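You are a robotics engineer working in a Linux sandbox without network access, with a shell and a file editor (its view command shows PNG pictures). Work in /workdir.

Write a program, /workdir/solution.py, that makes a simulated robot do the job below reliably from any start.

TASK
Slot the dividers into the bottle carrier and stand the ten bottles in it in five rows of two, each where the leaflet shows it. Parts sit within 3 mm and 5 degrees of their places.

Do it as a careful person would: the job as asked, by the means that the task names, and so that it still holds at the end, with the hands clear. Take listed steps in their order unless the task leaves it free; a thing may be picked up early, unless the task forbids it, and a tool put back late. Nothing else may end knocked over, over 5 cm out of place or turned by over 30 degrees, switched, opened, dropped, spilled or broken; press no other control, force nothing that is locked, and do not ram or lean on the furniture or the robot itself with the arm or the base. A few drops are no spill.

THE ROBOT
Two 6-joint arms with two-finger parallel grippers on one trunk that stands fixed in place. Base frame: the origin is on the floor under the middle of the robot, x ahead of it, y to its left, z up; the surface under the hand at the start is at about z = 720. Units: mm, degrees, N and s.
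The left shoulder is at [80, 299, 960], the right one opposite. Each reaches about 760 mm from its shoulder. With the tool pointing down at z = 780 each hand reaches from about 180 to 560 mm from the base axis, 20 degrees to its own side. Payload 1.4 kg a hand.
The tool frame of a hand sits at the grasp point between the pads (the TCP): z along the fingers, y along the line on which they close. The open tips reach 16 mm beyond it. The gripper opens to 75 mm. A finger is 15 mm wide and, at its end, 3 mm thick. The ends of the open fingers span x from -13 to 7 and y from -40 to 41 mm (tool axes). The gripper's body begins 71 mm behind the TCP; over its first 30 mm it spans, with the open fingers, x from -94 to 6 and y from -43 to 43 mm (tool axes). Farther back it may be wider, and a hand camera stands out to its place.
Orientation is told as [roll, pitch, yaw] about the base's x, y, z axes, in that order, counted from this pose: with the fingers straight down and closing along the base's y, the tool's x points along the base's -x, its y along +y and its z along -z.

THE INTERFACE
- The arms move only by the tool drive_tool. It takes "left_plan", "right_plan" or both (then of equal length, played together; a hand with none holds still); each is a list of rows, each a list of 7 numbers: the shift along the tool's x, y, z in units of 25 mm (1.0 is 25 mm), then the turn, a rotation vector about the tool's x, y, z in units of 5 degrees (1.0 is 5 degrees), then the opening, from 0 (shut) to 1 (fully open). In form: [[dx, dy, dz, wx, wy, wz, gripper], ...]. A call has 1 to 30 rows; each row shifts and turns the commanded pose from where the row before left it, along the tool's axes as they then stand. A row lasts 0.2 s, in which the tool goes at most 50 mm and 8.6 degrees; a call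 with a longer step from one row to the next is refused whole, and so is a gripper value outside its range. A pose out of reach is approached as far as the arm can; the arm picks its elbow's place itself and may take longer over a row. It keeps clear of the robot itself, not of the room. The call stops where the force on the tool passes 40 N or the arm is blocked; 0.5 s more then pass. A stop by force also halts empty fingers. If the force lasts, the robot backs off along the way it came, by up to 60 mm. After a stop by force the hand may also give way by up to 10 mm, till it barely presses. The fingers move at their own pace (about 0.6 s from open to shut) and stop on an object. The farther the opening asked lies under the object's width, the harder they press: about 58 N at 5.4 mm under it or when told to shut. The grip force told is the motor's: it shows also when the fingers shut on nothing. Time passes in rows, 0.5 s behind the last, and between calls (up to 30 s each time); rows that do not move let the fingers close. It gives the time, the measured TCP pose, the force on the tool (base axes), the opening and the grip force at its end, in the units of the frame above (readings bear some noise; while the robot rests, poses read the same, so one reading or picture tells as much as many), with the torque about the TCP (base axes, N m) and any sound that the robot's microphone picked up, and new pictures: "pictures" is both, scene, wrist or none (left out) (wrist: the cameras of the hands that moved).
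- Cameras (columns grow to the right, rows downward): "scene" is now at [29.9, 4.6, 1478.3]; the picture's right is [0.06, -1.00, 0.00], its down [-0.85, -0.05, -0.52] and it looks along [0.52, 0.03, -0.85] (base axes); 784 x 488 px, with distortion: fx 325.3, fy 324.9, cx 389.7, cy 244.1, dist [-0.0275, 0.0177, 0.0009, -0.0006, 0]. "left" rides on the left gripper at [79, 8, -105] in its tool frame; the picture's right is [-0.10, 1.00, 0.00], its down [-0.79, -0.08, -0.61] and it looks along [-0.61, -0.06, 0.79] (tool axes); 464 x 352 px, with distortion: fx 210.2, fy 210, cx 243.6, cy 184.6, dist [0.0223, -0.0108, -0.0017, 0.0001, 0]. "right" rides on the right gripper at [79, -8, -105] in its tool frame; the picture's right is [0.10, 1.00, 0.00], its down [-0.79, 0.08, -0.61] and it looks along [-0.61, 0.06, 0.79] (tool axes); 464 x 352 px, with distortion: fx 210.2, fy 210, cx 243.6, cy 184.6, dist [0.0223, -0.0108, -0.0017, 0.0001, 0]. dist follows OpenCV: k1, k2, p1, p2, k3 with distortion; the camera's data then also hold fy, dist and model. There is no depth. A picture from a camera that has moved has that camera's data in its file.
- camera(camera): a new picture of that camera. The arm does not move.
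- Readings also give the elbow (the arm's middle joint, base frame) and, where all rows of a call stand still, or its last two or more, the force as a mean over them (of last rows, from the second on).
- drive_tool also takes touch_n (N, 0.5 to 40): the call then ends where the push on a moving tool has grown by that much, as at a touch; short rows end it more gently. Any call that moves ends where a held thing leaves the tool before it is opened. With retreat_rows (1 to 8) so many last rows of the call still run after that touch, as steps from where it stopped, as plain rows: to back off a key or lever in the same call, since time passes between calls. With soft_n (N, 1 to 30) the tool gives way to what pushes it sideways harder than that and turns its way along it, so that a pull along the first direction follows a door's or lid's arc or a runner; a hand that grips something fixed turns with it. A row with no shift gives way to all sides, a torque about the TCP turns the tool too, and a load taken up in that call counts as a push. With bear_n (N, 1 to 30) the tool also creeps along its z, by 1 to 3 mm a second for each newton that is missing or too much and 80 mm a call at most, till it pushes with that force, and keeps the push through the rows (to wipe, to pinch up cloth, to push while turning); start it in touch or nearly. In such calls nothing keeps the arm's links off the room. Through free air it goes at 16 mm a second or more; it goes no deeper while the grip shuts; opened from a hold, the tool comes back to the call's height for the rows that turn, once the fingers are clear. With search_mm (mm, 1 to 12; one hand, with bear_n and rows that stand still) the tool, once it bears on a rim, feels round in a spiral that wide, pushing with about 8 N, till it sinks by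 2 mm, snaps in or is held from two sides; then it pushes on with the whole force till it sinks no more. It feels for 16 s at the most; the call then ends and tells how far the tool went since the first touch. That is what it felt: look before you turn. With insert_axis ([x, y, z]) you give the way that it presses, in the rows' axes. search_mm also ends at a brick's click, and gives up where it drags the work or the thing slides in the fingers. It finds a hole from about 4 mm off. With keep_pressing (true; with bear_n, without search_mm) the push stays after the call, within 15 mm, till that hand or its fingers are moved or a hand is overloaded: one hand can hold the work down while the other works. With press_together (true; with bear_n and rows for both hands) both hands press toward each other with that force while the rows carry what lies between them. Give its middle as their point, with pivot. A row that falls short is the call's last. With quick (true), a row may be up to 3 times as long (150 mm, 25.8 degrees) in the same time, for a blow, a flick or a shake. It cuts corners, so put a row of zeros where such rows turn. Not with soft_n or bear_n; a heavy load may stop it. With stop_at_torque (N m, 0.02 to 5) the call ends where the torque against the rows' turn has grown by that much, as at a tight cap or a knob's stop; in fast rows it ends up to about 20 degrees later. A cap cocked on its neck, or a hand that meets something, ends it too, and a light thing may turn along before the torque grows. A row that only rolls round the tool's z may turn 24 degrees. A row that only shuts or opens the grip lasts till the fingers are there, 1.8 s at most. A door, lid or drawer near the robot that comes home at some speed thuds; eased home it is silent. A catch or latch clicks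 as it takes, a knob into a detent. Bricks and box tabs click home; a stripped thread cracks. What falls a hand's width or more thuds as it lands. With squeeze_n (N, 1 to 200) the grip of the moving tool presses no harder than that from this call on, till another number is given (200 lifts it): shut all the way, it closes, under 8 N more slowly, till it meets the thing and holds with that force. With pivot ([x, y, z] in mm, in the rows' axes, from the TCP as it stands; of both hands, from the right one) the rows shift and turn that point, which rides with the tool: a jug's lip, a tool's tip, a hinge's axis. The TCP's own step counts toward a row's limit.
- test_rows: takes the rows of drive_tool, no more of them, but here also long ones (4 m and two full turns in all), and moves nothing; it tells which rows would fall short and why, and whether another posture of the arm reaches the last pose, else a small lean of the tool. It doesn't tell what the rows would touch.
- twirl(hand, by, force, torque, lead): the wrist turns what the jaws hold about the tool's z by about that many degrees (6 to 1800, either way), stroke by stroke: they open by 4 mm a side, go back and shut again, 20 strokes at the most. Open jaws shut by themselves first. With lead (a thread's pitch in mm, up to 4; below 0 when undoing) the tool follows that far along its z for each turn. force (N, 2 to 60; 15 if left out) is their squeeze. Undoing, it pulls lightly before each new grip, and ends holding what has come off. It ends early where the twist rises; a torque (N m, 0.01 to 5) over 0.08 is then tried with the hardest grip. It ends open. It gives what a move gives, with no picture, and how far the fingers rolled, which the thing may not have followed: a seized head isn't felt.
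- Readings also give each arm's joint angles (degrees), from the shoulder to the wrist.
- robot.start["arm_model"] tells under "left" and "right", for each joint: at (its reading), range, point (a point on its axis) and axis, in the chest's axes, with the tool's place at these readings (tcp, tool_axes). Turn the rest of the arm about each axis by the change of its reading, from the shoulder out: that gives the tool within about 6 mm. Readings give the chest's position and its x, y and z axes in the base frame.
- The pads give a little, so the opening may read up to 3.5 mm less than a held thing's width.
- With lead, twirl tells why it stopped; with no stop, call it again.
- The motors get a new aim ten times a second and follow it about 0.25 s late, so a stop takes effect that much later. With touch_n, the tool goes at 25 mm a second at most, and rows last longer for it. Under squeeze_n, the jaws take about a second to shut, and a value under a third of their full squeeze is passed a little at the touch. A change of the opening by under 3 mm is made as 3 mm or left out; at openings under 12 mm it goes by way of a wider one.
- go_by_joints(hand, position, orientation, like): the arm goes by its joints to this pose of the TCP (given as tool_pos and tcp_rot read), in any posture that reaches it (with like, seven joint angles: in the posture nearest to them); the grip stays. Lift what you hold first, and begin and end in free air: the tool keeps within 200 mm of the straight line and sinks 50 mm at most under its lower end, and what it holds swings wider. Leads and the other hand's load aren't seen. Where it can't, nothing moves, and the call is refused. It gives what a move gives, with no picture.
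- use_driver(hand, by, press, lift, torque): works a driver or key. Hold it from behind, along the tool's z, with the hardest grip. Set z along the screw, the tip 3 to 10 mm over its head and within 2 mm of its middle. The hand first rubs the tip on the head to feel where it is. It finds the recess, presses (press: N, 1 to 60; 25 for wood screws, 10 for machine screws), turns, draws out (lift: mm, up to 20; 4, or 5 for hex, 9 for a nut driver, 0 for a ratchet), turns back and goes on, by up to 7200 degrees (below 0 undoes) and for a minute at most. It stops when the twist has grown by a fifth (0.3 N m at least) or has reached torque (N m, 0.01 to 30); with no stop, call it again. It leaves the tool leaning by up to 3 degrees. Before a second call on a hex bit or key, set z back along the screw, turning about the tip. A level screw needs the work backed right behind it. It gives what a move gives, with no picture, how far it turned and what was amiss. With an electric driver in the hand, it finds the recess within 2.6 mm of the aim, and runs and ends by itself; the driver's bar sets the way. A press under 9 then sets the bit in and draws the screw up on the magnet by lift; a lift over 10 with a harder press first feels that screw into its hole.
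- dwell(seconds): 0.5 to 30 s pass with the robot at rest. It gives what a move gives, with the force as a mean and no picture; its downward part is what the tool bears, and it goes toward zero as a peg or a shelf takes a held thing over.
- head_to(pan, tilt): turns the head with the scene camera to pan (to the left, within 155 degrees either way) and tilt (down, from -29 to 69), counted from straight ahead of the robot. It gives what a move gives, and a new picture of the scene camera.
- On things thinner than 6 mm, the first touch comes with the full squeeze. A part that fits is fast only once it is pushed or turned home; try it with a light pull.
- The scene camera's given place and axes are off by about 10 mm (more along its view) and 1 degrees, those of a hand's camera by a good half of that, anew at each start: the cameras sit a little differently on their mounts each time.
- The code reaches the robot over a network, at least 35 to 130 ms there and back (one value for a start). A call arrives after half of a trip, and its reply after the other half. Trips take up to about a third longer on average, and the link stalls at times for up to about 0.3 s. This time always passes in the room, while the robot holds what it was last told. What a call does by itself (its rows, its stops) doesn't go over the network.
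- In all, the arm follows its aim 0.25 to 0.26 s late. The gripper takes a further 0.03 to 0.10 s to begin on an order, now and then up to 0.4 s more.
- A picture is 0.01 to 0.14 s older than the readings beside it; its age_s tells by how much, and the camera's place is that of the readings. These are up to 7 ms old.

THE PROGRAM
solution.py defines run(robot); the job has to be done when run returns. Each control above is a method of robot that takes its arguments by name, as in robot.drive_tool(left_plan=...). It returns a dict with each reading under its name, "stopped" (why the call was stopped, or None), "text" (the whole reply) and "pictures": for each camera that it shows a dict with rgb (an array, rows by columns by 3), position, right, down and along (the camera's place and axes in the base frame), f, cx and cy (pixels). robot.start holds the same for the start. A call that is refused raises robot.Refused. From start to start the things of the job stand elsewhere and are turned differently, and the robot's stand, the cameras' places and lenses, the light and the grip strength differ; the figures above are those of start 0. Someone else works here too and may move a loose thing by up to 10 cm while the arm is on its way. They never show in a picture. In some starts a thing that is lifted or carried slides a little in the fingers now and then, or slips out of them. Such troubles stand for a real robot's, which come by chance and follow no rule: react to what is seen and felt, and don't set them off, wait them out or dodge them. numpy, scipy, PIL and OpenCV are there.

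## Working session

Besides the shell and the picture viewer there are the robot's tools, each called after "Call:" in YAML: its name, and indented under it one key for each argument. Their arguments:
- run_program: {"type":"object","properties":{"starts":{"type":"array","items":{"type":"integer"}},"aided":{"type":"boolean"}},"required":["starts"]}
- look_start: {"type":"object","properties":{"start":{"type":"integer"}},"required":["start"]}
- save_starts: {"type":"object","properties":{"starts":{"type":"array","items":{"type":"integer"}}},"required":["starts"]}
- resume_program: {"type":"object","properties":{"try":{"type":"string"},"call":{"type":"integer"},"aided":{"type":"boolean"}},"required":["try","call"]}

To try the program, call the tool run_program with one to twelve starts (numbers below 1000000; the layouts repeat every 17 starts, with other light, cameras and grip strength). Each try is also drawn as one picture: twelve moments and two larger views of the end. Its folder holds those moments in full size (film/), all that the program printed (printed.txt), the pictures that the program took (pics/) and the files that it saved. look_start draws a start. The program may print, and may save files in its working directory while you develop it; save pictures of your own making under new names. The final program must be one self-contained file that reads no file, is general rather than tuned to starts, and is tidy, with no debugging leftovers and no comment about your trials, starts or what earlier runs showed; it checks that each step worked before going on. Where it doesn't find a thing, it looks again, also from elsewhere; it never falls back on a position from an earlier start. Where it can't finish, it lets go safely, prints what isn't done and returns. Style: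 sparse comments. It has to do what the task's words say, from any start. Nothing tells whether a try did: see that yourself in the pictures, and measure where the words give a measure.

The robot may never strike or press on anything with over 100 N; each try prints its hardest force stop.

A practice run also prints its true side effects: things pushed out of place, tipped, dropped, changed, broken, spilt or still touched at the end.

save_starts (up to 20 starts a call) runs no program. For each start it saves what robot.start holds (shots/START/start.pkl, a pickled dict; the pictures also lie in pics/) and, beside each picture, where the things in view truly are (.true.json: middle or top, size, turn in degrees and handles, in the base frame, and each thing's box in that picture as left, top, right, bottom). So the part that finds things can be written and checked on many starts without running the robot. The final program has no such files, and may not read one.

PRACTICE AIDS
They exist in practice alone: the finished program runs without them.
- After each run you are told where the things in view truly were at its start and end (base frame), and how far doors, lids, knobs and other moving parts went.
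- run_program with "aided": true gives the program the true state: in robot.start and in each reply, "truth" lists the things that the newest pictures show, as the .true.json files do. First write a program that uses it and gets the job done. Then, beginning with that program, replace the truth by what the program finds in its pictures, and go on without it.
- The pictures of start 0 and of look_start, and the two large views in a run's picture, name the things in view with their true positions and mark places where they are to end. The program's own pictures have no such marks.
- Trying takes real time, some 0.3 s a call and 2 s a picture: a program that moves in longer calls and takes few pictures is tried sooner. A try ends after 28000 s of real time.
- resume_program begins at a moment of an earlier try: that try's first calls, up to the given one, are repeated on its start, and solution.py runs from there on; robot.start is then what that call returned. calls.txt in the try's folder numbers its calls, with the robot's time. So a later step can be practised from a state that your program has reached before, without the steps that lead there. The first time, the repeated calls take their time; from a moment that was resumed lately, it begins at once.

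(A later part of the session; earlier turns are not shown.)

```bash
cd /workdir/runs; for s in 0 11 14; do echo == $s; grep -E "STEP|TROUBLE|REPLY|FINAL|STOOD|END|REFUS" 011_start$s/out.txt | cut -c1-150; done
```

```text
== 0
 22.9 STEP divider 1 1 177.3
 53.9 STOOD coral [-1.79  1.23 -0.01] 0.0 true [0.06 2.94 0.29] tilt 0 abs [-4.79  2.23 -0.3 ]
 87.1 STEP divider 2 1 60.52
118.3 STOOD pink [-4.94 -2.75  0.11] 0.01 true [ 0.18 -1.69  0.51] tilt 0 abs [-8.94  4.25 -0.39]
173.9 STEP divider 3 1 61.49
203.5 STOOD white [-3.88 -0.72 -0.07] 0.02 true [2.19 0.17 0.49] tilt 0 abs [-10.88   4.28  -0.32]
246.5 STEP divider 4 1 60.67
283.0 STEP divider 3 2 61.33
320.8 STEP black bottle 1 545.68
370.3 STOOD black [ 0.95  0.92 -0.08] 0.15 true [1.63 0.59 0.78] tilt 0 abs [-6.62  4.92 -0.92]
370.3 STEP pink bottle 1 415.04
422.5 STOOD pink [-1.21 -0.45  0.24] 0.01 true [-1.12 -0.91  0.5 ] tilt 0 abs [-5.94  4.41 -0.42]
422.5 STEP green bottle 1 321.05
469.6 STOOD green [-0.99 -0.36  0.27] 0.09 true [-0.72 -0.24  0.04] tilt 0 abs [-6.08  4.05 -0.03]
469.6 STEP blue bottle 1 375.53
520.1 STOOD blue [-1.57  0.13  0.06] 0.14 true [-2.07  0.21 -0.09] tilt 0 abs [-5.45  4.35  0.09]
520.1 STEP coral bottle 1 268.58
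569.7 STOOD coral [ 2.15  0.32 -0.06] 0.12 true [2.37 1.01 0.33] tilt 0 abs [-6.05  4.14 -0.25]
569.7 STEP lilac bottle 1 417.26
573.4 REPLY drive_tool None {'left hand out of reach, approached as far as the arm can': 'row 10 (row 10: the arm would meet the other arm; short by 4
574.2 TROUBLE out of reach
585.2 STEP coral bottle 2 2.25
636.1 STOOD coral [ 0.88 -0.25 -0.07] 0.23 true [0.06 0.68 0.37] tilt 0 abs [-5.23  4.33 -0.25]
636.1 STEP lilac bottle 2 417.03
639.5 REPLY drive_tool None {'left hand out of reach, approached as far as the arm can': 'row 9 (row 9: the arm would meet the other arm; short by 4.0
640.2 TROUBLE out of reach
651.2 STEP lilac bottle 3 416.87
693.5 STOOD lilac [-0.94 -1.06 -0.04] 0.15 true [-1.45 -0.03 -0.14] tilt 0 abs [-5.27  3.57  0.09]
693.5 STEP divider 4 2 2.39
729.0 STEP purple bottle 1 252.91
763.4 STOOD purple [ 1.41  0.31 -0.08] 0.16 true [-0.23  0.41  0.46] tilt 0 abs [-5.23  4.73 -0.13]
763.4 STEP white bottle 1 677.19
810.3 STOOD white [-0.84 -0.01 -0.37] 0.17 true [-2.39  0.83  0.1 ] tilt 0 abs [-4.92  3.97 -0.14]
810.3 STEP yellow bottle 1 355.8
813.3 REPLY drive_tool None {'left hand out of reach, approached as far as the arm can': 'row 8 (row 8: the arm would meet the other arm; short by 5.0
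813.3 REFUSED go_by_joints it found no way there; nothing moved
813.3 TROUBLE out of reach
823.4 STEP yellow bottle 2 356.13
876.1 STOOD yellow [ 3.01  1.12 -0.02] 0.13 true [1.47 1.93 0.45] tilt 0 abs [-4.67  3.94 -0.23]
876.1 STEP yellow bottle 3 3.21
923.4 STOOD yellow [ 1.01  1.25 -0.53] 0.13 true [0.61 2.13 0.29] tilt 0 abs [-5.52  3.58 -0.74]
923.4 STEP grey bottle 1 218.46
961.5 STOOD grey [-2.17 -2.79  0.14] 0.07 true [-3.12 -2.13  0.4 ] tilt 0 abs [-5.11  3.85 -0.28]
961.5 STEP yellow bottle 4 2.4
974.7 REPLY drive_tool stopped in row 7 (right hand): the held thing left the tool; the commanded pose is now the measured one {'stopped in row 7 (rig
975.4 TROUBLE stopped in row 7 (right hand): the held thing left the tool; the commanded pose is now the measured one
1023.0 STEP grey bottle 2 3.94
1070.7 STOOD grey [ 0.04 -1.2   0.05] 0.18 true [-1.78 -0.38  0.46] tilt 0 abs [-4.21  4.21 -0.37]
1080.1 FINAL black [ 0.81  0.38 -0.23] 0.03 true [1.44 0.61 0.81] tilt 0 abs [-6.69  4.14 -0.97]
1080.1 FINAL pink [-1.24 -0.91 -0.07] 0.08 true [-1.28 -0.77  0.21] tilt 0 abs [-6.06  4.4  -0.21]
1080.1 FINAL green [-1.16 -0.12 -0.16] 0.14 true [-0.95  0.04 -0.09] tilt 0 abs [-6.3   4.32 -0.01]
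1080.1 FINAL blue [-1.48  0.34 -0.16] 0.19 true [-2.19  0.33 -0.24] tilt 0 abs [-5.45  4.72  0.15]
1080.1 FINAL coral [ 0.65  0.07 -0.23] 0.08 true [0.08 0.62 0.37] tilt 0 abs [-5.44  4.16 -0.54]
1080.1 FINAL lilac [-1.21 -0.54 -0.11] 0.03 true [-1.44 -0.05 -0.13] tilt 0 abs [-5.79  4.13  0.09]
1080.1 FINAL purple [ 1.42  0.68 -0.09] 0.2 true [-0.13  0.48  0.48] tilt 0 abs [-4.7   5.12 -0.51]
1080.1 FINAL white [-0.9   0.52 -0.13] 0.24 true [-2.34  1.05  0.27] tilt 0 abs [-4.6   4.4  -0.34]
1080.1 FINAL yellow [10.54  1.35 60.55] 2.81 true [-1.96  1.82  0.68] tilt 0 abs [ 6.21  7.33 59.91]
1080.1 FINAL grey [-0.05 -1.28  0.05] 0.18 true [-1.82 -0.33  0.53] tilt 0 abs [-4.18  4.08 -0.42]
1080.1 END real 1471.8 cpu 152.85
== 11
 23.6 STEP divider 1 1 228.68
 59.0 STOOD coral [-1.38 -0.09  0.04] 0.02 true [-1.21 -1.03  0.27] tilt 0 abs [-3.38  1.91 -0.26]
109.8 STEP divider 2 1 60.46
146.0 STOOD pink [-4.94 -3.84  0.06] 0.0 true [-4.17 -4.98  0.43] tilt 0 abs [-3.94  3.16 -0.44]
186.6 STEP divider 3 1 60.54
215.8 STOOD white [-3.63 -3.    0.07] 0.02 true [-2.88 -3.74  0.27] tilt 0 abs [-4.63  3.   -0.18]
263.1 STEP divider 4 1 60.59
303.6 STEP black bottle 1 539.66
356.1 TROUBLE the black is not where it was put
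368.5 STEP pink bottle 1 444.99
417.9 STOOD pink [-1.77 -0.11  0.26] 0.09 true [-2.87 -0.48  0.59] tilt 0 abs [-5.71 -1.13 -0.49]
417.9 STEP green bottle 1 295.34
456.9 STOOD green [-2.2  -1.34  0.04] 0.1 true [-2.44 -1.52  0.03] tilt 0 abs [-6.82 -1.4   0.06]
456.9 STEP green bottle 2 2.58
489.4 STOOD green [-1.34 -0.33  0.13] 0.16 true [-0.92  0.04  0.1 ] tilt 0 abs [-7.57 -1.78  0.19]
489.4 STEP pink bottle 2 2.4
532.3 STOOD pink [-1.71 -0.42  0.25] 0.17 true [-2.93 -0.56  0.68] tilt 0 abs [-5.92 -1.88 -0.48]
532.3 STEP divider 1 2 2.25
532.3 TROUBLE there is no grip for the divider
543.4 STEP divider 1 3 2.26
543.4 TROUBLE there is no grip for the divider
547.0 STEP divider 1 4 2.26
547.0 TROUBLE there is no grip for the divider
550.6 STEP blue bottle 1 392.51
591.7 STOOD blue [-1.21 -2.14  0.15] 0.17 true [-1.32 -2.15  0.04] tilt 0 abs [-7.05 -1.69 -0.04]
591.7 STEP divider 4 2 2.4
595.8 REPLY drive_tool None {'left hand out of reach, approached as far as the arm can': 'row 11 (row 11: the arm would meet the other arm; short by 1
595.8 REFUSED go_by_joints it found no way there; nothing moved
595.8 TROUBLE out of reach
607.0 STEP divider 4 3 2.38
645.7 STEP blue bottle 2 2.2
681.7 STOOD blue [-1.45 -1.89  0.15] 0.15 true [-2.47 -2.68  0.07] tilt 0 abs [-5.98 -1.81 -0.06]
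681.7 STEP blue bottle 3 2.39
712.7 STOOD blue [-1.42 -1.39  0.22] 0.17 true [-2.73 -1.73  0.11] tilt 0 abs [-5.66 -2.04 -0.13]
712.7 STEP coral bottle 1 228.75
778.2 STOOD coral [-0.63  0.84  0.14] 0.08 true [-1.15  1.21  0.22] tilt 0 abs [-6.59 -2.59 -0.44]
778.2 STEP lilac bottle 1 430.04
825.7 STOOD lilac [-0.69 -0.48  0.29] 0.09 true [-0.73 -0.8   0.01] tilt 0 abs [-6.77 -2.05 -0.07]
825.7 STEP purple bottle 1 201.12
828.4 REPLY drive_tool None {'left hand out of reach, approached as far as the arm can': 'row 5 (row 5: the arm would meet the other arm; short by 13.
829.2 TROUBLE out of reach
840.0 STEP purple bottle 2 201.22
887.0 STOOD purple [-0.2  -0.48  0.18] 0.04 true [-0.47 -0.82  0.26] tilt 0 abs [-6.87 -2.38 -0.31]
887.0 STEP white bottle 1 599.81
934.7 STOOD white [-1.57 -3.33  0.12] 0.05 true [-1.83 -3.7   0.23] tilt 0 abs [-7.63 -1.93 -0.48]
934.7 STEP white bottle 2 3.68
972.5 STOOD white [0.15 0.43 0.14] 0.09 true [ 0.18 -0.8   0.18] tilt 0 abs [-7.7  -1.43 -0.42]
972.5 STEP yellow bottle 1 300.6
975.2 REPLY drive_tool None {'left hand out of reach, approached as far as the arm can': 'row 6 (row 6: the arm would meet the other arm; short by 15.
976.1 TROUBLE out of reach
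987.0 STEP yellow bottle 2 300.96
1029.2 STOOD yellow [-0.33 -0.85 -0.22] 0.11 true [ 0.03 -0.95  0.1 ] tilt 0 abs [-8.38 -2.54 -0.74]
1029.2 STEP grey bottle 1 233.46
1067.3 STOOD grey [-1.16 -1.57  0.33] 0.16 true [-0.59 -2.21  0.06] tilt 0 abs [-9.05 -1.96 -0.29]
1074.6 FINAL black [ 0.16  1.28 -0.15] 0.11 true [-1.02  0.23  1.16] tilt 0 abs [-6.93 -2.2  -1.86]
1074.6 FINAL pink [-1.63  0.08  0.01] 0.11 true [-2.78 -1.58  0.72] tilt 0 abs [-6.73 -1.62 -1.26]
1074.6 FINAL green [-0.83  0.1  -0.1 ] 0.05 true [-1.57 -1.15  0.05] tilt 0 abs [-7.26 -1.85 -0.69]
1074.6 FINAL blue [-1.38 -0.92  0.07] 0.13 true [-2.4  -2.61  0.06] tilt 0 abs [-6.84 -1.54 -0.54]
1074.6 FINAL coral [-0.91  1.77  0.08] 0.04 true [-1.32  0.97  0.29] tilt 0 abs [-7.73 -2.16 -0.76]
1074.6 FINAL lilac [-0.71  0.04  0.08] 0.15 true [-0.86 -1.07 -0.05] tilt 0 abs [-7.86 -1.77 -0.42]
1074.6 FINAL purple [ 0.15  0.18 -0.07] 0.05 true [-0.57 -0.99  0.18] tilt 0 abs [-7.3  -1.92 -0.79]
1074.6 FINAL white [0.52 0.62 0.06] 0.14 true [ 0.1  -0.81  0.14] tilt 0 abs [-7.5  -1.57 -0.63]
1074.6 FINAL yellow [-0.03 -1.21  0.02] 0.1 true [-0.55 -1.06  0.17] tilt 0 abs [-7.98 -3.07 -0.69]
1074.6 FINAL grey [-1.07 -1.62  0.32] 0.16 true [-0.45 -2.18  0.18] tilt 0 abs [-8.78 -2.01 -0.41]
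1074.6 END real 1413.17 cpu 116.38
== 14
 23.9 STEP divider 1 1 158.67
 60.0 STOOD coral [-2.5  -1.05  0.03] 0.02 true [-1.03 -1.17  0.42] tilt 0 abs [-1.5  -5.05 -0.27]
 99.2 STEP divider 2 1 60.8
130.1 STOOD pink [-6.   -1.91 -0.07] 0.01 true [-5.66 -2.54  1.73] tilt 0 abs [ 0.   -6.91 -0.57]
166.6 STEP divider 3 1 60.93
197.0 STOOD white [-2.85 -3.08  0.01] 0.01 true [-2.31 -2.99  1.81] tilt 0 abs [ 0.15 -7.08 -0.24]
233.8 STEP divider 4 1 60.51
276.5 STEP black bottle 1 514.99
342.0 STOOD black [ 0.48 -0.35 -0.24] 0.22 true [ 0.79 -0.78  0.95] tilt 0 abs [ -8.41 -10.87  -0.94]
342.0 STEP pink bottle 1 386.48
404.1 STOOD pink [-1.24 -0.03 -0.3 ] 0.24 true [-1.27 -0.09  0.5 ] tilt 0 abs [-8.45 -9.85 -0.29]
404.1 STEP divider 3 2 2.27
439.3 STEP divider 4 2 2.88
443.1 REPLY drive_tool None {'left hand out of reach, approached as far as the arm can': 'row 11 (row 11: the arm would meet the other arm; short by 6
443.9 TROUBLE out of reach
454.9 STEP divider 4 3 2.81
492.6 STEP green bottle 1 287.3
534.0 STOOD green [ 0.33 -0.52 -0.24] 0.28 true [-0.08 -1.25 -0.05] tilt 0 abs [ -9.56 -10.8    0.34]
534.0 STEP blue bottle 1 351.18
571.6 STOOD blue [-0.81 -0.94 -0.46] 0.28 true [-1.2  -0.66 -0.05] tilt 0 abs [-9.35 -9.79  0.44]
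571.6 STEP coral bottle 1 543.39
613.4 STOOD coral [ 0.01 -0.35 -0.11] 0.34 true [-0.94 -0.37  0.3 ] tilt 0 abs [-10.78 -11.45   0.14]
613.4 STEP lilac bottle 1 407.25
660.4 STOOD lilac [-0.41  0.18 -0.32] 0.31 true [-1.06  0.27 -0.05] tilt 0 abs [-11.1   -9.89   0.5 ]
660.4 STEP purple bottle 1 186.26
662.9 REPLY drive_tool None {'left hand out of reach, approached as far as the arm can': 'row 4 (row 4: the arm would meet the other arm; short by 6.0
663.8 TROUBLE out of reach
674.2 STEP purple bottle 2 186.24
717.1 STOOD purple [-0.22 -0.58 -0.23] 0.32 true [-0.74 -0.45  0.3 ] tilt 0 abs [-13.23 -12.23   0.2 ]
717.1 STEP white bottle 1 639.51
768.3 STOOD white [-1.31 -1.57 -0.43] 0.43 true [-2.81 -0.91  0.25] tilt 0 abs [-12.84  -9.77   0.29]
768.3 STEP yellow bottle 1 289.11
819.8 STOOD yellow [-0.56 -0.2  -0.4 ] 0.43 true [-1.54 -0.57  0.4 ] tilt 0 abs [-14.8  -10.98  -0.33]
819.8 STEP white bottle 2 2.28
861.6 STOOD white [-0.34 -0.77 -0.69] 0.37 true [-1.81 -0.85  0.25] tilt 0 abs [-12.56 -10.15  -0.02]
861.6 STEP grey bottle 1 197.63
896.2 STOOD grey [-0.47 -0.98 -0.67] 0.38 true [-2.61 -0.98  0.4 ] tilt 0 abs [-13.85 -10.06  -0.1 ]
903.4 FINAL black [ 0.51 -0.02 -0.06] 0.12 true [ 0.72 -1.12  0.95] tilt 0 abs [ -8.65 -11.23  -1.2 ]
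903.4 FINAL pink [-1.08  0.74 -0.02] 0.14 true [-1.45  0.42  0.5 ] tilt 0 abs [ -8.   -10.09  -0.39]
903.4 FINAL green [ 0.38 -0.27 -0.08] 0.22 true [-0.08 -1.25 -0.05] tilt 0 abs [ -9.85 -11.27  -0.02]
903.4 FINAL blue [-0.96 -0.86 -0.09] 0.25 true [-1.2  -0.66 -0.05] tilt 0 abs [-10.04 -10.49   0.3 ]
903.4 FINAL coral [-0.56 -0.02 -0.07] 0.22 true [-0.94 -0.37  0.3 ] tilt 0 abs [-11.78 -11.73  -0.16]
903.4 FINAL lilac [-0.64  0.58 -0.19] 0.26 true [-1.06  0.27 -0.05] tilt 0 abs [-11.6   -9.86   0.4 ]
903.4 FINAL purple [-0.01 -0.07 -0.29] 0.31 true [-0.74 -0.45  0.3 ] tilt 0 abs [-13.26 -11.61  -0.18]
903.4 FINAL white [-0.68 -0.75 -0.42] 0.36 true [-1.81 -0.85  0.25] tilt 0 abs [-12.77  -9.96   0.07]
903.4 FINAL yellow [-0.33  0.   -0.07] 0.31 true [-1.54 -0.57  0.4 ] tilt 0 abs [-14.68 -11.35   0.14]
903.4 FINAL grey [-0.53 -1.09 -0.63] 0.38 true [-2.61 -0.98  0.4 ] tilt 0 abs [-13.75 -10.14  -0.09]
903.4 END real 1207.49 cpu 95.35
```

```bash
cd /workdir/runs; grep -E "STEP|TROUBLE|REPLY|FINAL|STOOD|END|REFUS|PICK|find" 011_start3/out.txt | cut -c1-170
```

```text
  6.4   find carrier 0.72 [551.97  -3.72 720.  ] [ 0.   -0.   -4.41]
  6.4   find blue 0.79 [ 380.47 -308.56  724.75] [0.02 0.02 0.  ]
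  6.4   find pink 0.81 [386.59 330.41 723.69] [0.   0.02 0.  ]
  6.4   find green 0.71 [ 560.98 -276.61  723.41] [ 0.03 -0.    0.  ]
  6.4   find black 0.75 [ 384.23 -407.7   724.47] [0.02 0.02 0.  ]
  6.4   find lilac 0.77 [ 558.07 -449.63  723.8 ] [-0.01  0.02  0.  ]
  6.4   find coral 0.68 [385.16 242.24 722.5 ] [-0.01  0.01  0.  ]
  6.4   find white 0.73 [389.97 415.25 723.74] [-0.    0.01  0.  ]
  6.4   find yellow 0.75 [ 469.88 -445.86  723.67] [-0.    0.01  0.  ]
  6.4   find purple 0.69 [ 472.73 -271.08  724.07] [0.   0.02 0.  ]
  6.4   find grey 0.68 [ 526.05 -358.49  723.62] [0. 0. 0.]
 23.6   find divider 0.8 [520.79 349.2  724.29] [ 0.55 -0.01 -0.87]
 23.6   find divider 0.78 [519.31 297.8  724.19] [-0.48 -0.01 -1.06]
 23.6   find divider 0.75 [517.68 248.93 724.02] [ 0.5   0.01 -1.01]
 23.6   find divider 0.74 [519.93 398.33 724.09] [-0.23  0.01 -0.73]
 23.6 STEP divider 1 1 173.26
 23.6 PICK coral [394.75 239.59 723.85] left merit 30.75 at [ -2.95   0.52 142.18] tilt 7.0
 43.1   find divider 0.56 [562.19 146.96 724.02] [ 0.1  -0.   -4.61]
 61.2 STOOD coral [-4.76 -1.73  0.09] 0.02 true [-5.83 -2.49  0.34] tilt 0 abs [-0.76  2.27 -0.21]
 61.2 TROUBLE there is no grip for the divider
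 68.0 STEP divider 1 2 62.87
 68.0 TROUBLE there is no grip for the divider
 71.6 STEP divider 1 3 62.82
 71.6 TROUBLE there is no grip for the divider
 75.3   find divider 0.74 [518.99 250.33 723.93] [ 1.53  0.01 -0.34]
 75.3 STEP divider 1 4 172.98
 82.1 PICK divider [518.99 250.33 723.93] left merit 26.25 at [ 0.  0. 61.] tilt 30.0
114.7 STEP divider 2 1 60.62
114.7 PICK pink [394.26 325.18 723.9 ] left merit 29.07 at [ -1.93   2.3  115.18] tilt 7.0
145.1 STOOD pink [-5.18 -2.27  0.02] 0.0 true [-7.16 -3.19  1.24] tilt 0 abs [-0.18  2.73 -0.47]
147.4 PICK divider [516.79 298.1  724.01] left merit 23.6 at [ 0.  0. 61.] tilt 40.0
196.3 TROUBLE the divider does not enter its grooves
199.3 STEP divider 2 2 60.69
231.1 STEP divider 3 1 60.9
231.1 PICK white [395.84 411.06 723.68] left merit 29.36 at [ -1.5   -2.6  140.82] tilt 14.0
261.8 STOOD white [-4.56 -3.92 -0.  ] 0.02 true [-7.11 -5.03  1.16] tilt 0 abs [-0.56  2.08 -0.25]
264.6 PICK divider [517.73 347.87 724.  ] left merit 22.91 at [ 0.  0. 61.] tilt 45.0
333.0 TROUBLE the divider does not enter its grooves
336.0 STEP divider 3 2 61.67
387.8 STEP divider 4 1 61.42
387.8 PICK divider [518.59 397.67 724.01] left merit 16.29 at [ 0.  0. 61.] tilt 55.0
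407.5 REPLY drive_tool None {'left hand out of reach, approached as far as the arm can': 'row 27 (row 27: the arm would meet the other arm; short by 4.0 mm and 0.0 degree
408.4 TROUBLE out of reach
410.6 STEP divider 4 2 61.68
430.7 STEP black bottle 1 556.11
437.1 PICK black [ 404.14 -398.35  723.32] right merit 23.44 at [ -2.6   -1.5  126.08] tilt 70.0
459.0   find green 0 [ 573.01 -266.87  724.19] [0.1  0.29 0.  ]
459.0   find purple 0 [ 487.22 -267.58  723.95] [ 0.    0.27 -0.  ]
461.2   find green 0 [ 573.03 -266.86  724.19] [0.1  0.29 0.  ]
461.2   find purple 0 [ 487.23 -267.58  723.95] [ 0.    0.27 -0.  ]
465.4   find green 0 [ 573.06 -266.83  724.18] [0.1  0.29 0.  ]
465.4   find purple 0 [ 487.24 -267.55  723.95] [ 0.    0.27 -0.  ]
465.4 TROUBLE the black is caught on something
468.4 STEP black bottle 2 inf
470.0   find green 0 [ 573.11 -266.79  724.18] [0.1  0.29 0.  ]
470.0   find purple 0 [ 487.27 -267.52  723.95] [ 0.    0.27 -0.  ]
474.1   find green 0 [ 573.12 -266.77  724.17] [0.1  0.29 0.  ]
474.1   find purple 0 [ 487.29 -267.49  723.94] [ 0.    0.27 -0.  ]
476.2   find green 0 [ 573.14 -266.74  724.16] [0.1  0.29 0.  ]
476.2   find purple 0 [ 487.3  -267.47  723.93] [ 0.    0.27 -0.  ]
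490.0   find green 0 [ 573.08 -266.61  724.07] [0.1  0.29 0.  ]
490.0   find purple 0 [ 487.39 -267.46  723.87] [ 0.    0.27 -0.  ]
490.0 STOOD black [ 0.71  0.   -0.12] 0.03 true [1.27 0.33 1.  ] tilt 0 abs [ 1.88  0.88 -1.01]
490.0 STEP pink bottle 1 387.76
496.2 PICK pink [465.08 497.21 719.66] left merit 15.8 at [ -2.82   1.03 113.39] tilt 28.0
509.7 REPLY drive_tool stopped in row 6 (left hand): the held thing left the tool; the commanded pose is now the measured one {'stopped in row 6 (left hand)': 'the held t
510.5 TROUBLE stopped in row 6 (left hand): the held thing left the tool; the commanded pose is now the measured one
521.9   find pink 0 [500.85 395.98 807.47] [ 0.69  1.48 -1.84]
521.9   find pink 0.73 [464.41 492.14 746.09] [   0.19 -127.73 -126.68]
521.9 STEP pink bottle 2 449.22
521.9 TROUBLE there is no grip for the pink
539.2 STEP pink bottle 3 449.91
539.2 TROUBLE there is no grip for the pink
545.3 STEP pink bottle 4 449.92
545.3 TROUBLE there is no grip for the pink
551.6 STEP green bottle 1 323.08
556.9 PICK green [ 573.12 -266.71  723.96] right merit 22.43 at [ -2.95   0.52 136.24] tilt 56.0
574.2   find lilac 0 [ 574.07 -440.28  723.43] [-0.26  0.25  0.  ]
576.7   find lilac 0 [ 574.04 -440.29  723.45] [-0.26  0.25  0.  ]
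580.4   find lilac 0 [ 574.   -440.31  723.47] [-0.26  0.25  0.  ]
583.8   find lilac 0 [ 574.1  -440.24  723.45] [-0.26  0.24  0.  ]
587.1   find lilac 0 [ 574.06 -440.26  723.46] [-0.25  0.24  0.  ]
587.1   find grey 0 [ 542.73 -353.69  723.66] [-0.1   0.09  0.  ]
589.7   find lilac 0 [ 574.05 -440.27  723.46] [-0.25  0.24  0.  ]
589.7   find grey 0 [ 542.74 -353.71  723.66] [-0.1   0.09  0.  ]
592.2   find lilac 0 [ 574.04 -440.27  723.47] [-0.25  0.24  0.  ]
592.2   find grey 0 [ 542.74 -353.71  723.66] [-0.1   0.09  0.  ]
600.1   find lilac 0 [ 574.03 -440.28  723.46] [-0.25  0.24  0.  ]
600.1 STOOD green [-0.27  0.33  0.38] 0.13 true [ 0.23 -0.07  0.1 ] tilt 0 abs [ 1.86  1.22 -0.07]
600.1 STEP blue bottle 1 394.35
604.8 PICK blue [ 401.55 -308.58  723.86] right merit 27.85 at [ -2.82  -1.03 110.06] tilt 49.0
623.9   find lilac 0 [ 573.65 -440.    723.6 ] [-0.21  0.24  0.  ]
626.5   find lilac 0 [ 573.66 -439.89  723.6 ] [-0.21  0.24  0.  ]
628.9   find lilac 0 [ 573.66 -439.8   723.61] [-0.21  0.24  0.  ]
632.3   find lilac 0 [ 573.67 -439.78  723.61] [-0.21  0.24  0.  ]
634.4   find lilac 0 [ 573.68 -439.75  723.61] [-0.21  0.23  0.  ]
637.2   find lilac 0 [ 573.7  -439.75  723.61] [-0.21  0.24  0.  ]
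639.7   find lilac 0 [ 573.72 -439.75  723.61] [-0.21  0.24  0.  ]
642.1   find lilac 0 [ 573.72 -439.74  723.61] [-0.21  0.24  0.  ]
649.2   find lilac 0 [ 573.74 -439.73  723.6 ] [-0.21  0.24  0.  ]
649.2 STOOD blue [-0.32 -0.86  0.42] 0.05 true [-0.26 -1.1  -0.05] tilt 0 abs [1.47 2.05 0.03]
649.2 STEP divider 4 3 2.45
652.2 REPLY drive_tool None {'left hand out of reach, approached as far as the arm can': 'row 5 (row 5: the arm would meet the other arm; short by 26.0 mm and 3.0 degrees
652.2 REFUSED go_by_joints it found no way there; nothing moved
652.2 TROUBLE out of reach
663.5 STEP divider 4 4 2.62
669.2 PICK divider [570.2  -99.73 729.61] right merit 26.61 at [ 0.  0. 61.] tilt 30.0
675.5   find lilac 0 [ 573.74 -439.71  723.5 ] [-0.22  0.24  0.  ]
688.3   find lilac 0 [ 573.85 -439.62  723.48] [-0.21  0.24  0.  ]
697.7   find lilac 0 [ 573.85 -439.64  723.49] [-0.21  0.24  0.  ]
702.7 STEP coral bottle 1 550.33
709.0 PICK coral [385.87 497.55 719.61] left merit 21.65 at [ -2.6   -1.5  138.24] tilt 56.0
725.9 TROUBLE the hand does not get to the coral
735.7 STEP coral bottle 2 550.26
741.2 PICK coral [386.   497.63 719.75] left merit 21.6 at [ -2.6   -1.5  138.24] tilt 56.0
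757.4 TROUBLE the hand does not get to the coral
767.1 STEP coral bottle 3 550.46
772.6 PICK coral [386.04 497.75 719.77] left merit 21.57 at [ -2.6   -1.5  138.24] tilt 56.0
788.4 TROUBLE the hand does not get to the coral
798.3 STEP coral bottle 4 550.43
803.7 PICK coral [386.01 497.73 719.82] left merit 21.56 at [ -2.6   -1.5  138.24] tilt 56.0
843.1 TROUBLE the coral does not get over its cell
846.0 STEP lilac bottle 1 437.78
853.8   find lilac 0 [ 573.74 -440.05  723.29] [-0.23  0.32 -0.  ]
857.0   find lilac 0 [ 573.68 -440.07  723.3 ] [-0.23  0.32 -0.  ]
859.5   find lilac 0 [ 573.64 -440.06  723.31] [-0.23  0.32 -0.  ]
862.0   find lilac 0 [ 573.62 -440.05  723.32] [-0.23  0.31 -0.  ]
864.5   find lilac 0 [ 573.6  -440.04  723.32] [-0.23  0.31 -0.  ]
872.6 STOOD coral [ 33.34 -11.55   0.16] 0.02 true [ 33.64 -11.23   0.03] tilt 0 abs [ 1.34  0.45 -0.13]
872.6 STEP lilac bottle 2 437.96
876.6 PICK lilac [ 573.47 -440.21  723.32] right merit 23.04 at [ -2.82   1.03 137.06] tilt 49.0
918.0 STOOD lilac [ 0.34 -0.93  0.13] 0.18 true [ 0.75 -1.   -0.15] tilt 0 abs [1.25 0.04 0.04]
918.0 STEP purple bottle 1 229.81
918.0 PICK purple [ 486.2  -267.66  724.17] right merit 27.97 at [ -3.     0.   139.06] tilt 49.0
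958.1 STOOD purple [-0.14  0.33  0.39] 0.21 true [-0.12 -0.03  0.36] tilt 0 abs [ 1.6   0.15 -0.23]
958.1 STEP white bottle 1 642.25
962.7 PICK white [416.3  566.07 719.03] left merit 16.19 at [ -2.3   -1.93 137.24] tilt 56.0
983.6 TROUBLE the hand does not get to the white
993.9 STEP white bottle 2 641.22
999.9 PICK white [415.32 565.4  719.41] left merit 16.34 at [ -2.3   -1.93 137.24] tilt 56.0
1015.9 TROUBLE the hand does not get to the white
1026.3 STEP white bottle 3 641.24
1032.3 PICK white [415.31 565.36 719.49] left merit 16.35 at [ -2.3   -1.93 137.24] tilt 56.0
1047.5   find pink 0 [464.78 491.48 744.61] [  0.19 127.38 126.97]
1057.9   find pink 0 [464.82 491.42 744.63] [  0.19 127.34 127.01]
1060.4   find pink 0 [464.82 491.38 744.63] [  0.19 127.33 127.02]
1062.8   find pink 0 [464.83 491.35 744.64] [  0.19 127.32 127.03]
1065.3   find pink 0 [464.83 491.33 744.65] [  0.19 127.31 127.04]
1067.1 REPLY drive_tool None {'left hand out of reach, approached as far as the arm can': 'row 1 (row 1: the arm is stretched; short by 20.0 mm and 3.0 degrees)'}
1068.0 TROUBLE out of reach
1068.0 END real 1375.46 cpu 123.65
```

View /workdir/runs/011_start3/film.png

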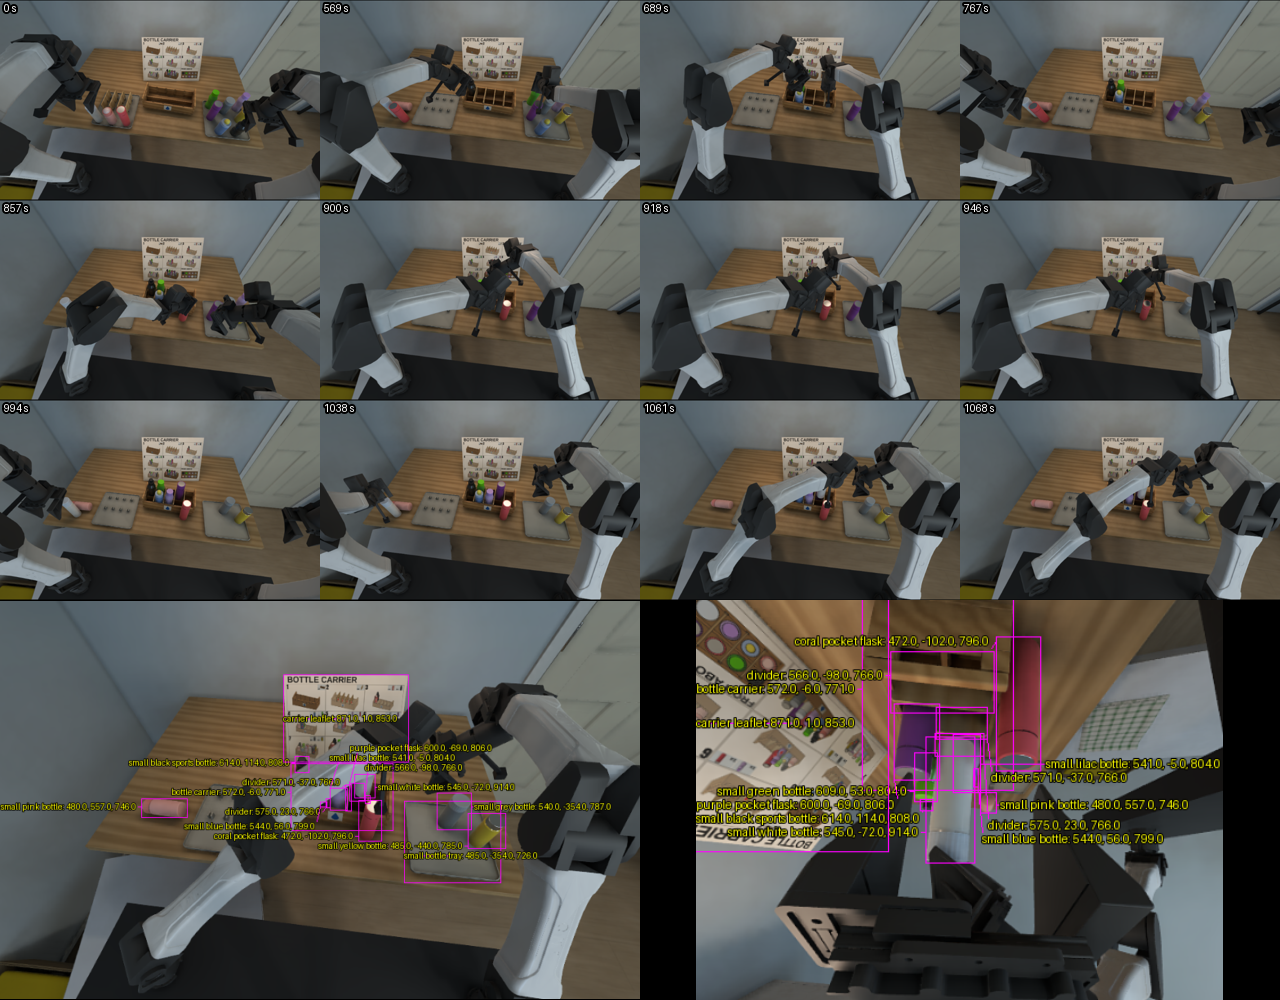

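```bash
cd /workdir/runs; awk '$1>=147 && $1<=199' 011_start3/out.txt | grep -vE "shot|look|locate" | cut -c1-190 | head -90
```

```text
147.4    follow right 3 None short [-0.2  -0.02  0.34 -0.15  0.29  0.15] way [-1 -1  1  1 -1 -1] err [ 1.54 -2.1   1.59]
147.4 PICK divider [516.79 298.1  724.01] left merit 23.6 at [ 0.  0. 61.] tilt 40.0
147.4   travel left room [13.71 19.16] via [492.16 433.2  934.96] [516.84 297.96 825.06] [516.85 297.96 825.06] lack 0.0 0.0 0.0
151.5    follow left 15 None short [-0.12  0.24  0.39  0.51 -0.18 -0.03] way [ 1 -1  1 -1 -1 -1] err [ 0.05 -1.49 -0.75]
151.5    steer [ 0.05 -0.29  0.75 -0.24 -0.29  0.04]
154.4    follow left 6 None short [-0.    0.08  0.12 -0.14 -0.26  0.03] way [ 0  1  1 -1 -1  1] err [ 1.58 -1.12  1.53]
154.4    steer [-1.39  1.19 -1.59  0.16  0.4   0.29]
155.6   gripped 4.1 5.0 53.9
157.8    follow left 6 divider short [-0.   -0.13  0.18  0.3  -0.   -0.  ] way [ 0 -1 -1  1  0  0] err [ 0.24 -0.09  0.6 ]
157.8   hold 0.65 slid [-0.07 -0.03  0.58] [ 0.17 -0.29 -0.13] w 4.1 
157.8   travel left room [32.82 25.89] via [518.8  297.37 827.58] [550.14 122.19 987.17] [579.67  27.71 877.17] lack 0.0 0.0 0.0
163.3    follow left 19 divider short [ 0.01 -0.29 -0.73  0.42 -0.08 -0.12] way [ 1  1 -1 -1  1  1] err [ 1.07 -0.43  0.99]
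163.3   hold 0.64 slid [-0.31 -0.03 -0.19] [-0.03  0.32 -0.06] w 4.1 
163.3 SLOT 30.5
166.0    follow left 5 divider short [-0.    0.26 -0.64 -0.79  0.    0.  ] way [ 0  1  1 -1  0  0] err [ 0.11 -0.79  0.04]
166.0   hold 0.69 slid [ 0.3  -0.03 -0.05] [ 0.01 -0.25 -0.01] w 4.1 
166.0    steer [-0.88  1.17 -0.92  0.21  0.61  0.15]
168.0     nudge [0.   0.   0.   0.28 0.16 0.  ] got [ 0.01  0.01 -0.16  0.19  0.32  0.02] urge [0. 0. 0. 0. 0. 0.]
168.0   hold 0.68 slid [ 0.05 -0.   -0.11] [ 0.01  0.04 -0.  ] w 4.1 
168.0    steer [-1.42  0.29 -1.17  0.    0.67 -0.05]
170.0     nudge [0.   0.   0.   0.28 0.   0.  ] got [-0.03  0.03 -0.05  0.94 -0.05 -0.  ] urge [0. 0. 0. 0. 0. 0.]
170.0   hold 0.71 slid [-0.01  0.    0.09] [-0.01 -0.03 -0.01] w 4.1 
170.0    steer [ 2.59 -1.82  0.36 -0.42 -0.11 -0.03]
172.0     nudge [ 0.    0.    0.   -0.62  0.    0.16] got [-0.04 -0.06  0.09 -1.11 -0.04  0.33] urge [0. 0. 0. 0. 0. 0.]
172.0   hold 0.68 slid [ 0.07 -0.   -0.03] [0.01 0.01 0.01] w 4.1 
172.0    steer [-2.06  1.12 -1.69  0.33  0.85 -0.3 ]
174.1     nudge [ 0.    0.    0.    0.47  0.   -0.17] got [-0.02  0.   -0.01  0.49 -0.   -0.29] urge [0. 0. 0. 0. 0. 0.]
174.1   hold 0.68 slid [-0.03 -0.01 -0.07] [ 0.    0.08 -0.  ] w 4.1 
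174.1    steer [ 0.06 -0.46 -0.74 -0.07  0.34 -0.07]
177.3    follow left 8 divider short [-0.    1.23  1.68  2.18  0.31 -0.  ] way [ 0  1  1 -1 -1  0] err [ 2.26 -0.61 18.6 ]
177.3   hold 0.71 slid [-0.18  0.02  0.17] [-0.02  0.12 -0.02] w 4.1 
177.3   entered [ 1.51 -1.25 58.39] 0.7 true [ 1.97 -1.29 58.5 ] tilt 1 abs [2.65 2.76 0.09] carrier [576.03  -3.33] -3.36
179.5    follow left 3 divider short [-0.    0.11 -0.19 -0.09 -0.03 -0.  ] way [ 0 -1 -1  1 -1  0] err [-0.72 -2.14 -0.04]
179.5   hold 0.65 slid [ 0.03 -0.01 -0.27] [ 0.03 -0.12 -0.02] w 4.1 
179.5    steer [-0.16  1.55  0.07  0.03  0.06  0.24]
181.6     nudge [0.   0.   0.   0.   0.39 0.  ] got [ 0.03 -0.04 -0.06  0.07  0.4  -0.07] urge [0. 0. 0. 0. 0. 0.]
181.6   hold 0.66 slid [0.16 0.   0.09] [ 0.02 -0.06  0.01] w 4.1 
181.6    steer [-1.09  0.1  -0.46 -0.29  0.3  -0.04]
184.9    follow left 8 divider short [-0.    0.94  1.21 -0.28  0.88  0.  ] way [ 0  1  1 -1 -1  0] err [ 7.56 -3.68 18.05]
184.9   hold 0.69 slid [-0.24  0.01  0.12] [-0.02  0.17  0.02] w 4.1 
184.9   entered [ 8.99 -3.17 58.06] 2.4 true [ 9.16 -3.8  58.5 ] tilt 2 abs [ 2.6   3.4  -0.24] carrier [575.64  -3.32] -3.34
187.3    follow left 4 divider short [-0.   -0.06  0.31  0.37  0.03  0.  ] way [ 0 -1 -1  1 -1  0] err [-0.11 -0.31 -0.62]
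187.3   hold 0.7 slid [ 0.32 -0.01 -0.02] [ 0.01 -0.3   0.  ] w 4.1 
187.3    steer [ 0.12  0.79  0.7  -0.03  0.34  0.16]
190.7    follow left 8 divider short [-0.    1.17  1.69  2.08 -0.    0.  ] way [ 0  1  1 -1  0  0] err [ 1.82 -1.62 18.36]
190.7   hold 0.7 slid [-0.13  0.02 -0.01] [-0.01  0.28 -0.02] w 4.1 
190.7   entered [ 1.5  -2.06 58.34] 0.61 true [ 1.04 -2.36 58.5 ] tilt 1 abs [3.38 2.9  0.09] carrier [575.81  -3.35] -3.35
193.1    follow left 3 divider short [ 0.02 -0.11  0.35  0.47 -0.07  0.08] way [-1 -1 -1  1 -1  1] err [ 0.12 -0.54 -0.19]
193.1   hold 0.69 slid [ 0.14 -0.01 -0.04] [ 0.02 -0.31 -0.01] w 4.1 
193.1    steer [-0.57  0.59  0.43  0.13  0.45  0.09]
196.3    follow left 8 divider short [-0.    1.51  0.87  1.46 -0.    0.  ] way [ 0  1  1 -1  0  0] err [ 0.84 -1.6  17.95]
196.3   hold 0.71 slid [-0.18  0.01  0.08] [-0.01  0.25 -0.01] w 4.1 
196.3   entered [ 1.29 -1.51 58.09] 0.88 true [ 1.04 -2.36 58.5 ] tilt 1 abs [ 3.27  3.46 -0.15] carrier [575.88  -3.34] -3.34
196.3 TROUBLE the divider does not enter its grooves
```

```bash
cd /workdir/runs; awk '$1>=709 && $1<=726' 011_start3/out.txt | grep -vE "shot|locate" | cut -c1-190;  awk '$1>=820 && $1<=844' 011_start3/out.txt | grep -vE "shot|locate|look" | cut -c1-190
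```

```text
709.0    follow right 21 None short [ 0.11 -0.07  0.03 -0.09  0.72  0.32] way [-1 -1  1  1 -1 -1] err [-0.13 -0.97  0.03]
709.0 PICK coral [385.87 497.55 719.61] left merit 21.65 at [ -2.6   -1.5  138.24] tilt 56.0
709.0   travel left room [60.   17.78] via [499.86  64.07 971.45] [383.42 495.94 901.05] [383.42 495.94 901.05] lack 0.0 0.0 0.0
714.4    follow left 21 None short [ 0.09 -3.29 -1.6  -0.13 -0.74 -1.64] way [-1 -1  1 -1  1  1] err [-4.79 -2.44 10.44]
714.4   look carr:70 blac:43 gree:74 blue:82 cora:78 lila:73 purp:69 whit:84 yell:80 grey:78 divi:86 divi:83 divi:83
714.4    steer [ 5.94  3.04 -9.74  1.47  1.69 -1.06]
717.7    follow left 8 None short [ 0.39  2.35 -1.79 -1.08  0.55  1.85] way [-1  1  1 -1 -1 -1] err [-2.27 -4.15  7.53]
717.7   look cora:85 whit:82
717.7    steer [ 4.1   2.24 -6.69  1.39  1.56 -1.16]
719.3     nudge [ 0.    2.35  0.   -2.52  0.37 -1.35] got [ 0.15  0.03  0.9  -3.04  1.8   0.03] urge [0. 0. 0. 0. 0. 0.]
719.3   look cora:84 whit:81
719.3    steer [  1.32  -3.29 -10.82   0.37   3.66  -2.73]
721.0     nudge [ 0.    2.57  0.   -1.58 -1.46 -1.26] got [ 0.05  0.3   0.79 -1.91 -0.41 -0.06] urge [ 0.    0.25  0.    0.    0.   -0.25]
721.0   look cora:84 whit:80
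721.0    steer [  1.27  -1.62 -10.31   0.61   4.46  -2.3 ]
722.6     nudge [ 0.    2.47  0.   -1.48 -0.88 -1.21] got [-0.01  0.6   0.83 -1.84 -0.09 -0.04] urge [ 0.    0.5   0.    0.   -0.25 -0.5 ]
722.6   look cora:84 whit:80
722.6    steer [ 2.43 -1.32 -7.81  0.62  4.87 -2.21]
724.3     nudge [ 0.    1.61 -2.43  3.79 -0.79 -1.19] got [ 0.02  0.09 -0.15  2.88 -0.25 -0.39] urge [ 0.    0.75  0.    0.   -0.5  -0.75]
724.3   look cora:84 whit:80
724.3    steer [ 9.86 -0.62  1.29  0.44  2.03 -1.78]
725.9     nudge [ 0.    1.44 -2.89  2.17 -0.52 -0.87] got [-0.01  0.37 -1.19  1.32 -0.28 -0.12] urge [ 0.    1.   -0.25  0.   -0.75 -1.  ]
725.9   look cora:84 whit:80
725.9    steer [ 6.46  0.24  0.08  0.5   1.62 -1.45]
725.9 TROUBLE the hand does not get to the coral
725.9   travel left room [13.14 60.  ] via [318.19 456.28 857.9 ] [ 260.  470. 1000.] [ 260.  470. 1000.] lack 0.0 0.09 0.0
821.3   gripped 46.1 46.78 53.5
823.6    follow left 6 coral short [-0.   -3.13  1.65 -0.42 -0.   -0.  ] way [ 0 -1 -1  1  0  0] err [-6.96 -2.99  7.2 ]
823.6   hold 0.83 slid [-0.91  0.92  0.89] [ 0.68 -0.04  0.  ] w 45.8 
823.6   travel left room [30.63 12.38] via [353.3  395.61 961.68] [ 437.66    5.79 1006.91] [602.68  -7.16 956.91] lack 0.0 0.0 0.0
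832.8    follow left 33 coral short [-0.07 -1.37 -3.48  0.71  1.44 -0.83] way [-1  1 -1 -1 -1 -1] err [8.11 0.07 9.68]
832.8   hold 0.79 slid [-0.76 -0.39 -0.12] [-0.08  0.2  -0.  ] w 45.8 BIAS coral 96 -0.6 0.2 0.3
832.8 STAND coral
832.8    steer [-10.43   2.01 -11.42  -0.5    1.55  -0.33]
834.9     nudge [0.   0.   0.   2.43 0.   2.02] got [ 0.    0.06 -3.27  4.22  0.76  1.31] urge [0. 0. 0. 0. 0. 0.]
834.9   hold 0.82 slid [0.14 0.13 0.04] [ 0.07 -0.09  0.  ] w 45.8 BIAS coral 108 0.4 1.7 -0.5
834.9    steer [ -9.02  -1.05 -23.56  -0.15   1.24  -1.87]
836.9     nudge [ 0.    1.57  0.    1.13 -0.67  1.42] got [ 0.01  3.55 -3.79  3.68 -0.03  1.21] urge [0. 0. 0. 0. 0. 0.]
836.9   hold 0.81 slid [-0.09  0.03 -0.  ] [0.02 0.05 0.  ] w 45.8 BIAS coral 86 -1.0 0.4 -0.3
836.9    steer [-2.04 -1.37 -1.84 -1.42 -1.48 -2.2 ]
839.0     nudge [0.   0.   0.   0.49 0.53 1.84] got [-0.    0.14 -3.79  2.52  2.01  1.51] urge [ 0.  0.  0.  0. -0.  0.]
839.0   hold 0.82 slid [-0.34 -0.18 -0.07] [-0.08  0.19 -0.  ] w 45.8 BIAS coral 108 -0.9 0.6 0.3
839.0    steer [-10.29  -2.06 -23.32  -0.32   0.13  -4.71]
841.0     nudge [ 0.5   0.    3.45 -1.52  0.    1.05] got [ 0.35 -0.13  0.24 -0.89  0.47  0.29] urge [0. 0. 0. 0. 0. 0.]
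841.0   hold 0.81 slid [0.15 0.15 0.02] [ 0.04 -0.04  0.  ] w 45.8 BIAS coral 110 -0.0 0.7 -0.4
841.0    steer [-13.31   1.42 -25.63   0.23   0.98  -5.04]
843.1     nudge [ 0.    0.    2.82  0.   -1.12  0.9 ] got [-0.15  0.16 -0.83  1.01  0.05  0.97] urge [0.   0.   0.25 0.   0.   0.25]
843.1   hold 0.81 slid [0.29 0.24 0.05] [ 0.1 -0.1  0. ] w 45.8 BIAS coral 112 0.0 1.8 -0.1
843.1    steer [-13.28   3.25 -27.97   0.94   0.99  -5.6 ]
843.1 TROUBLE the coral does not get over its cell
```

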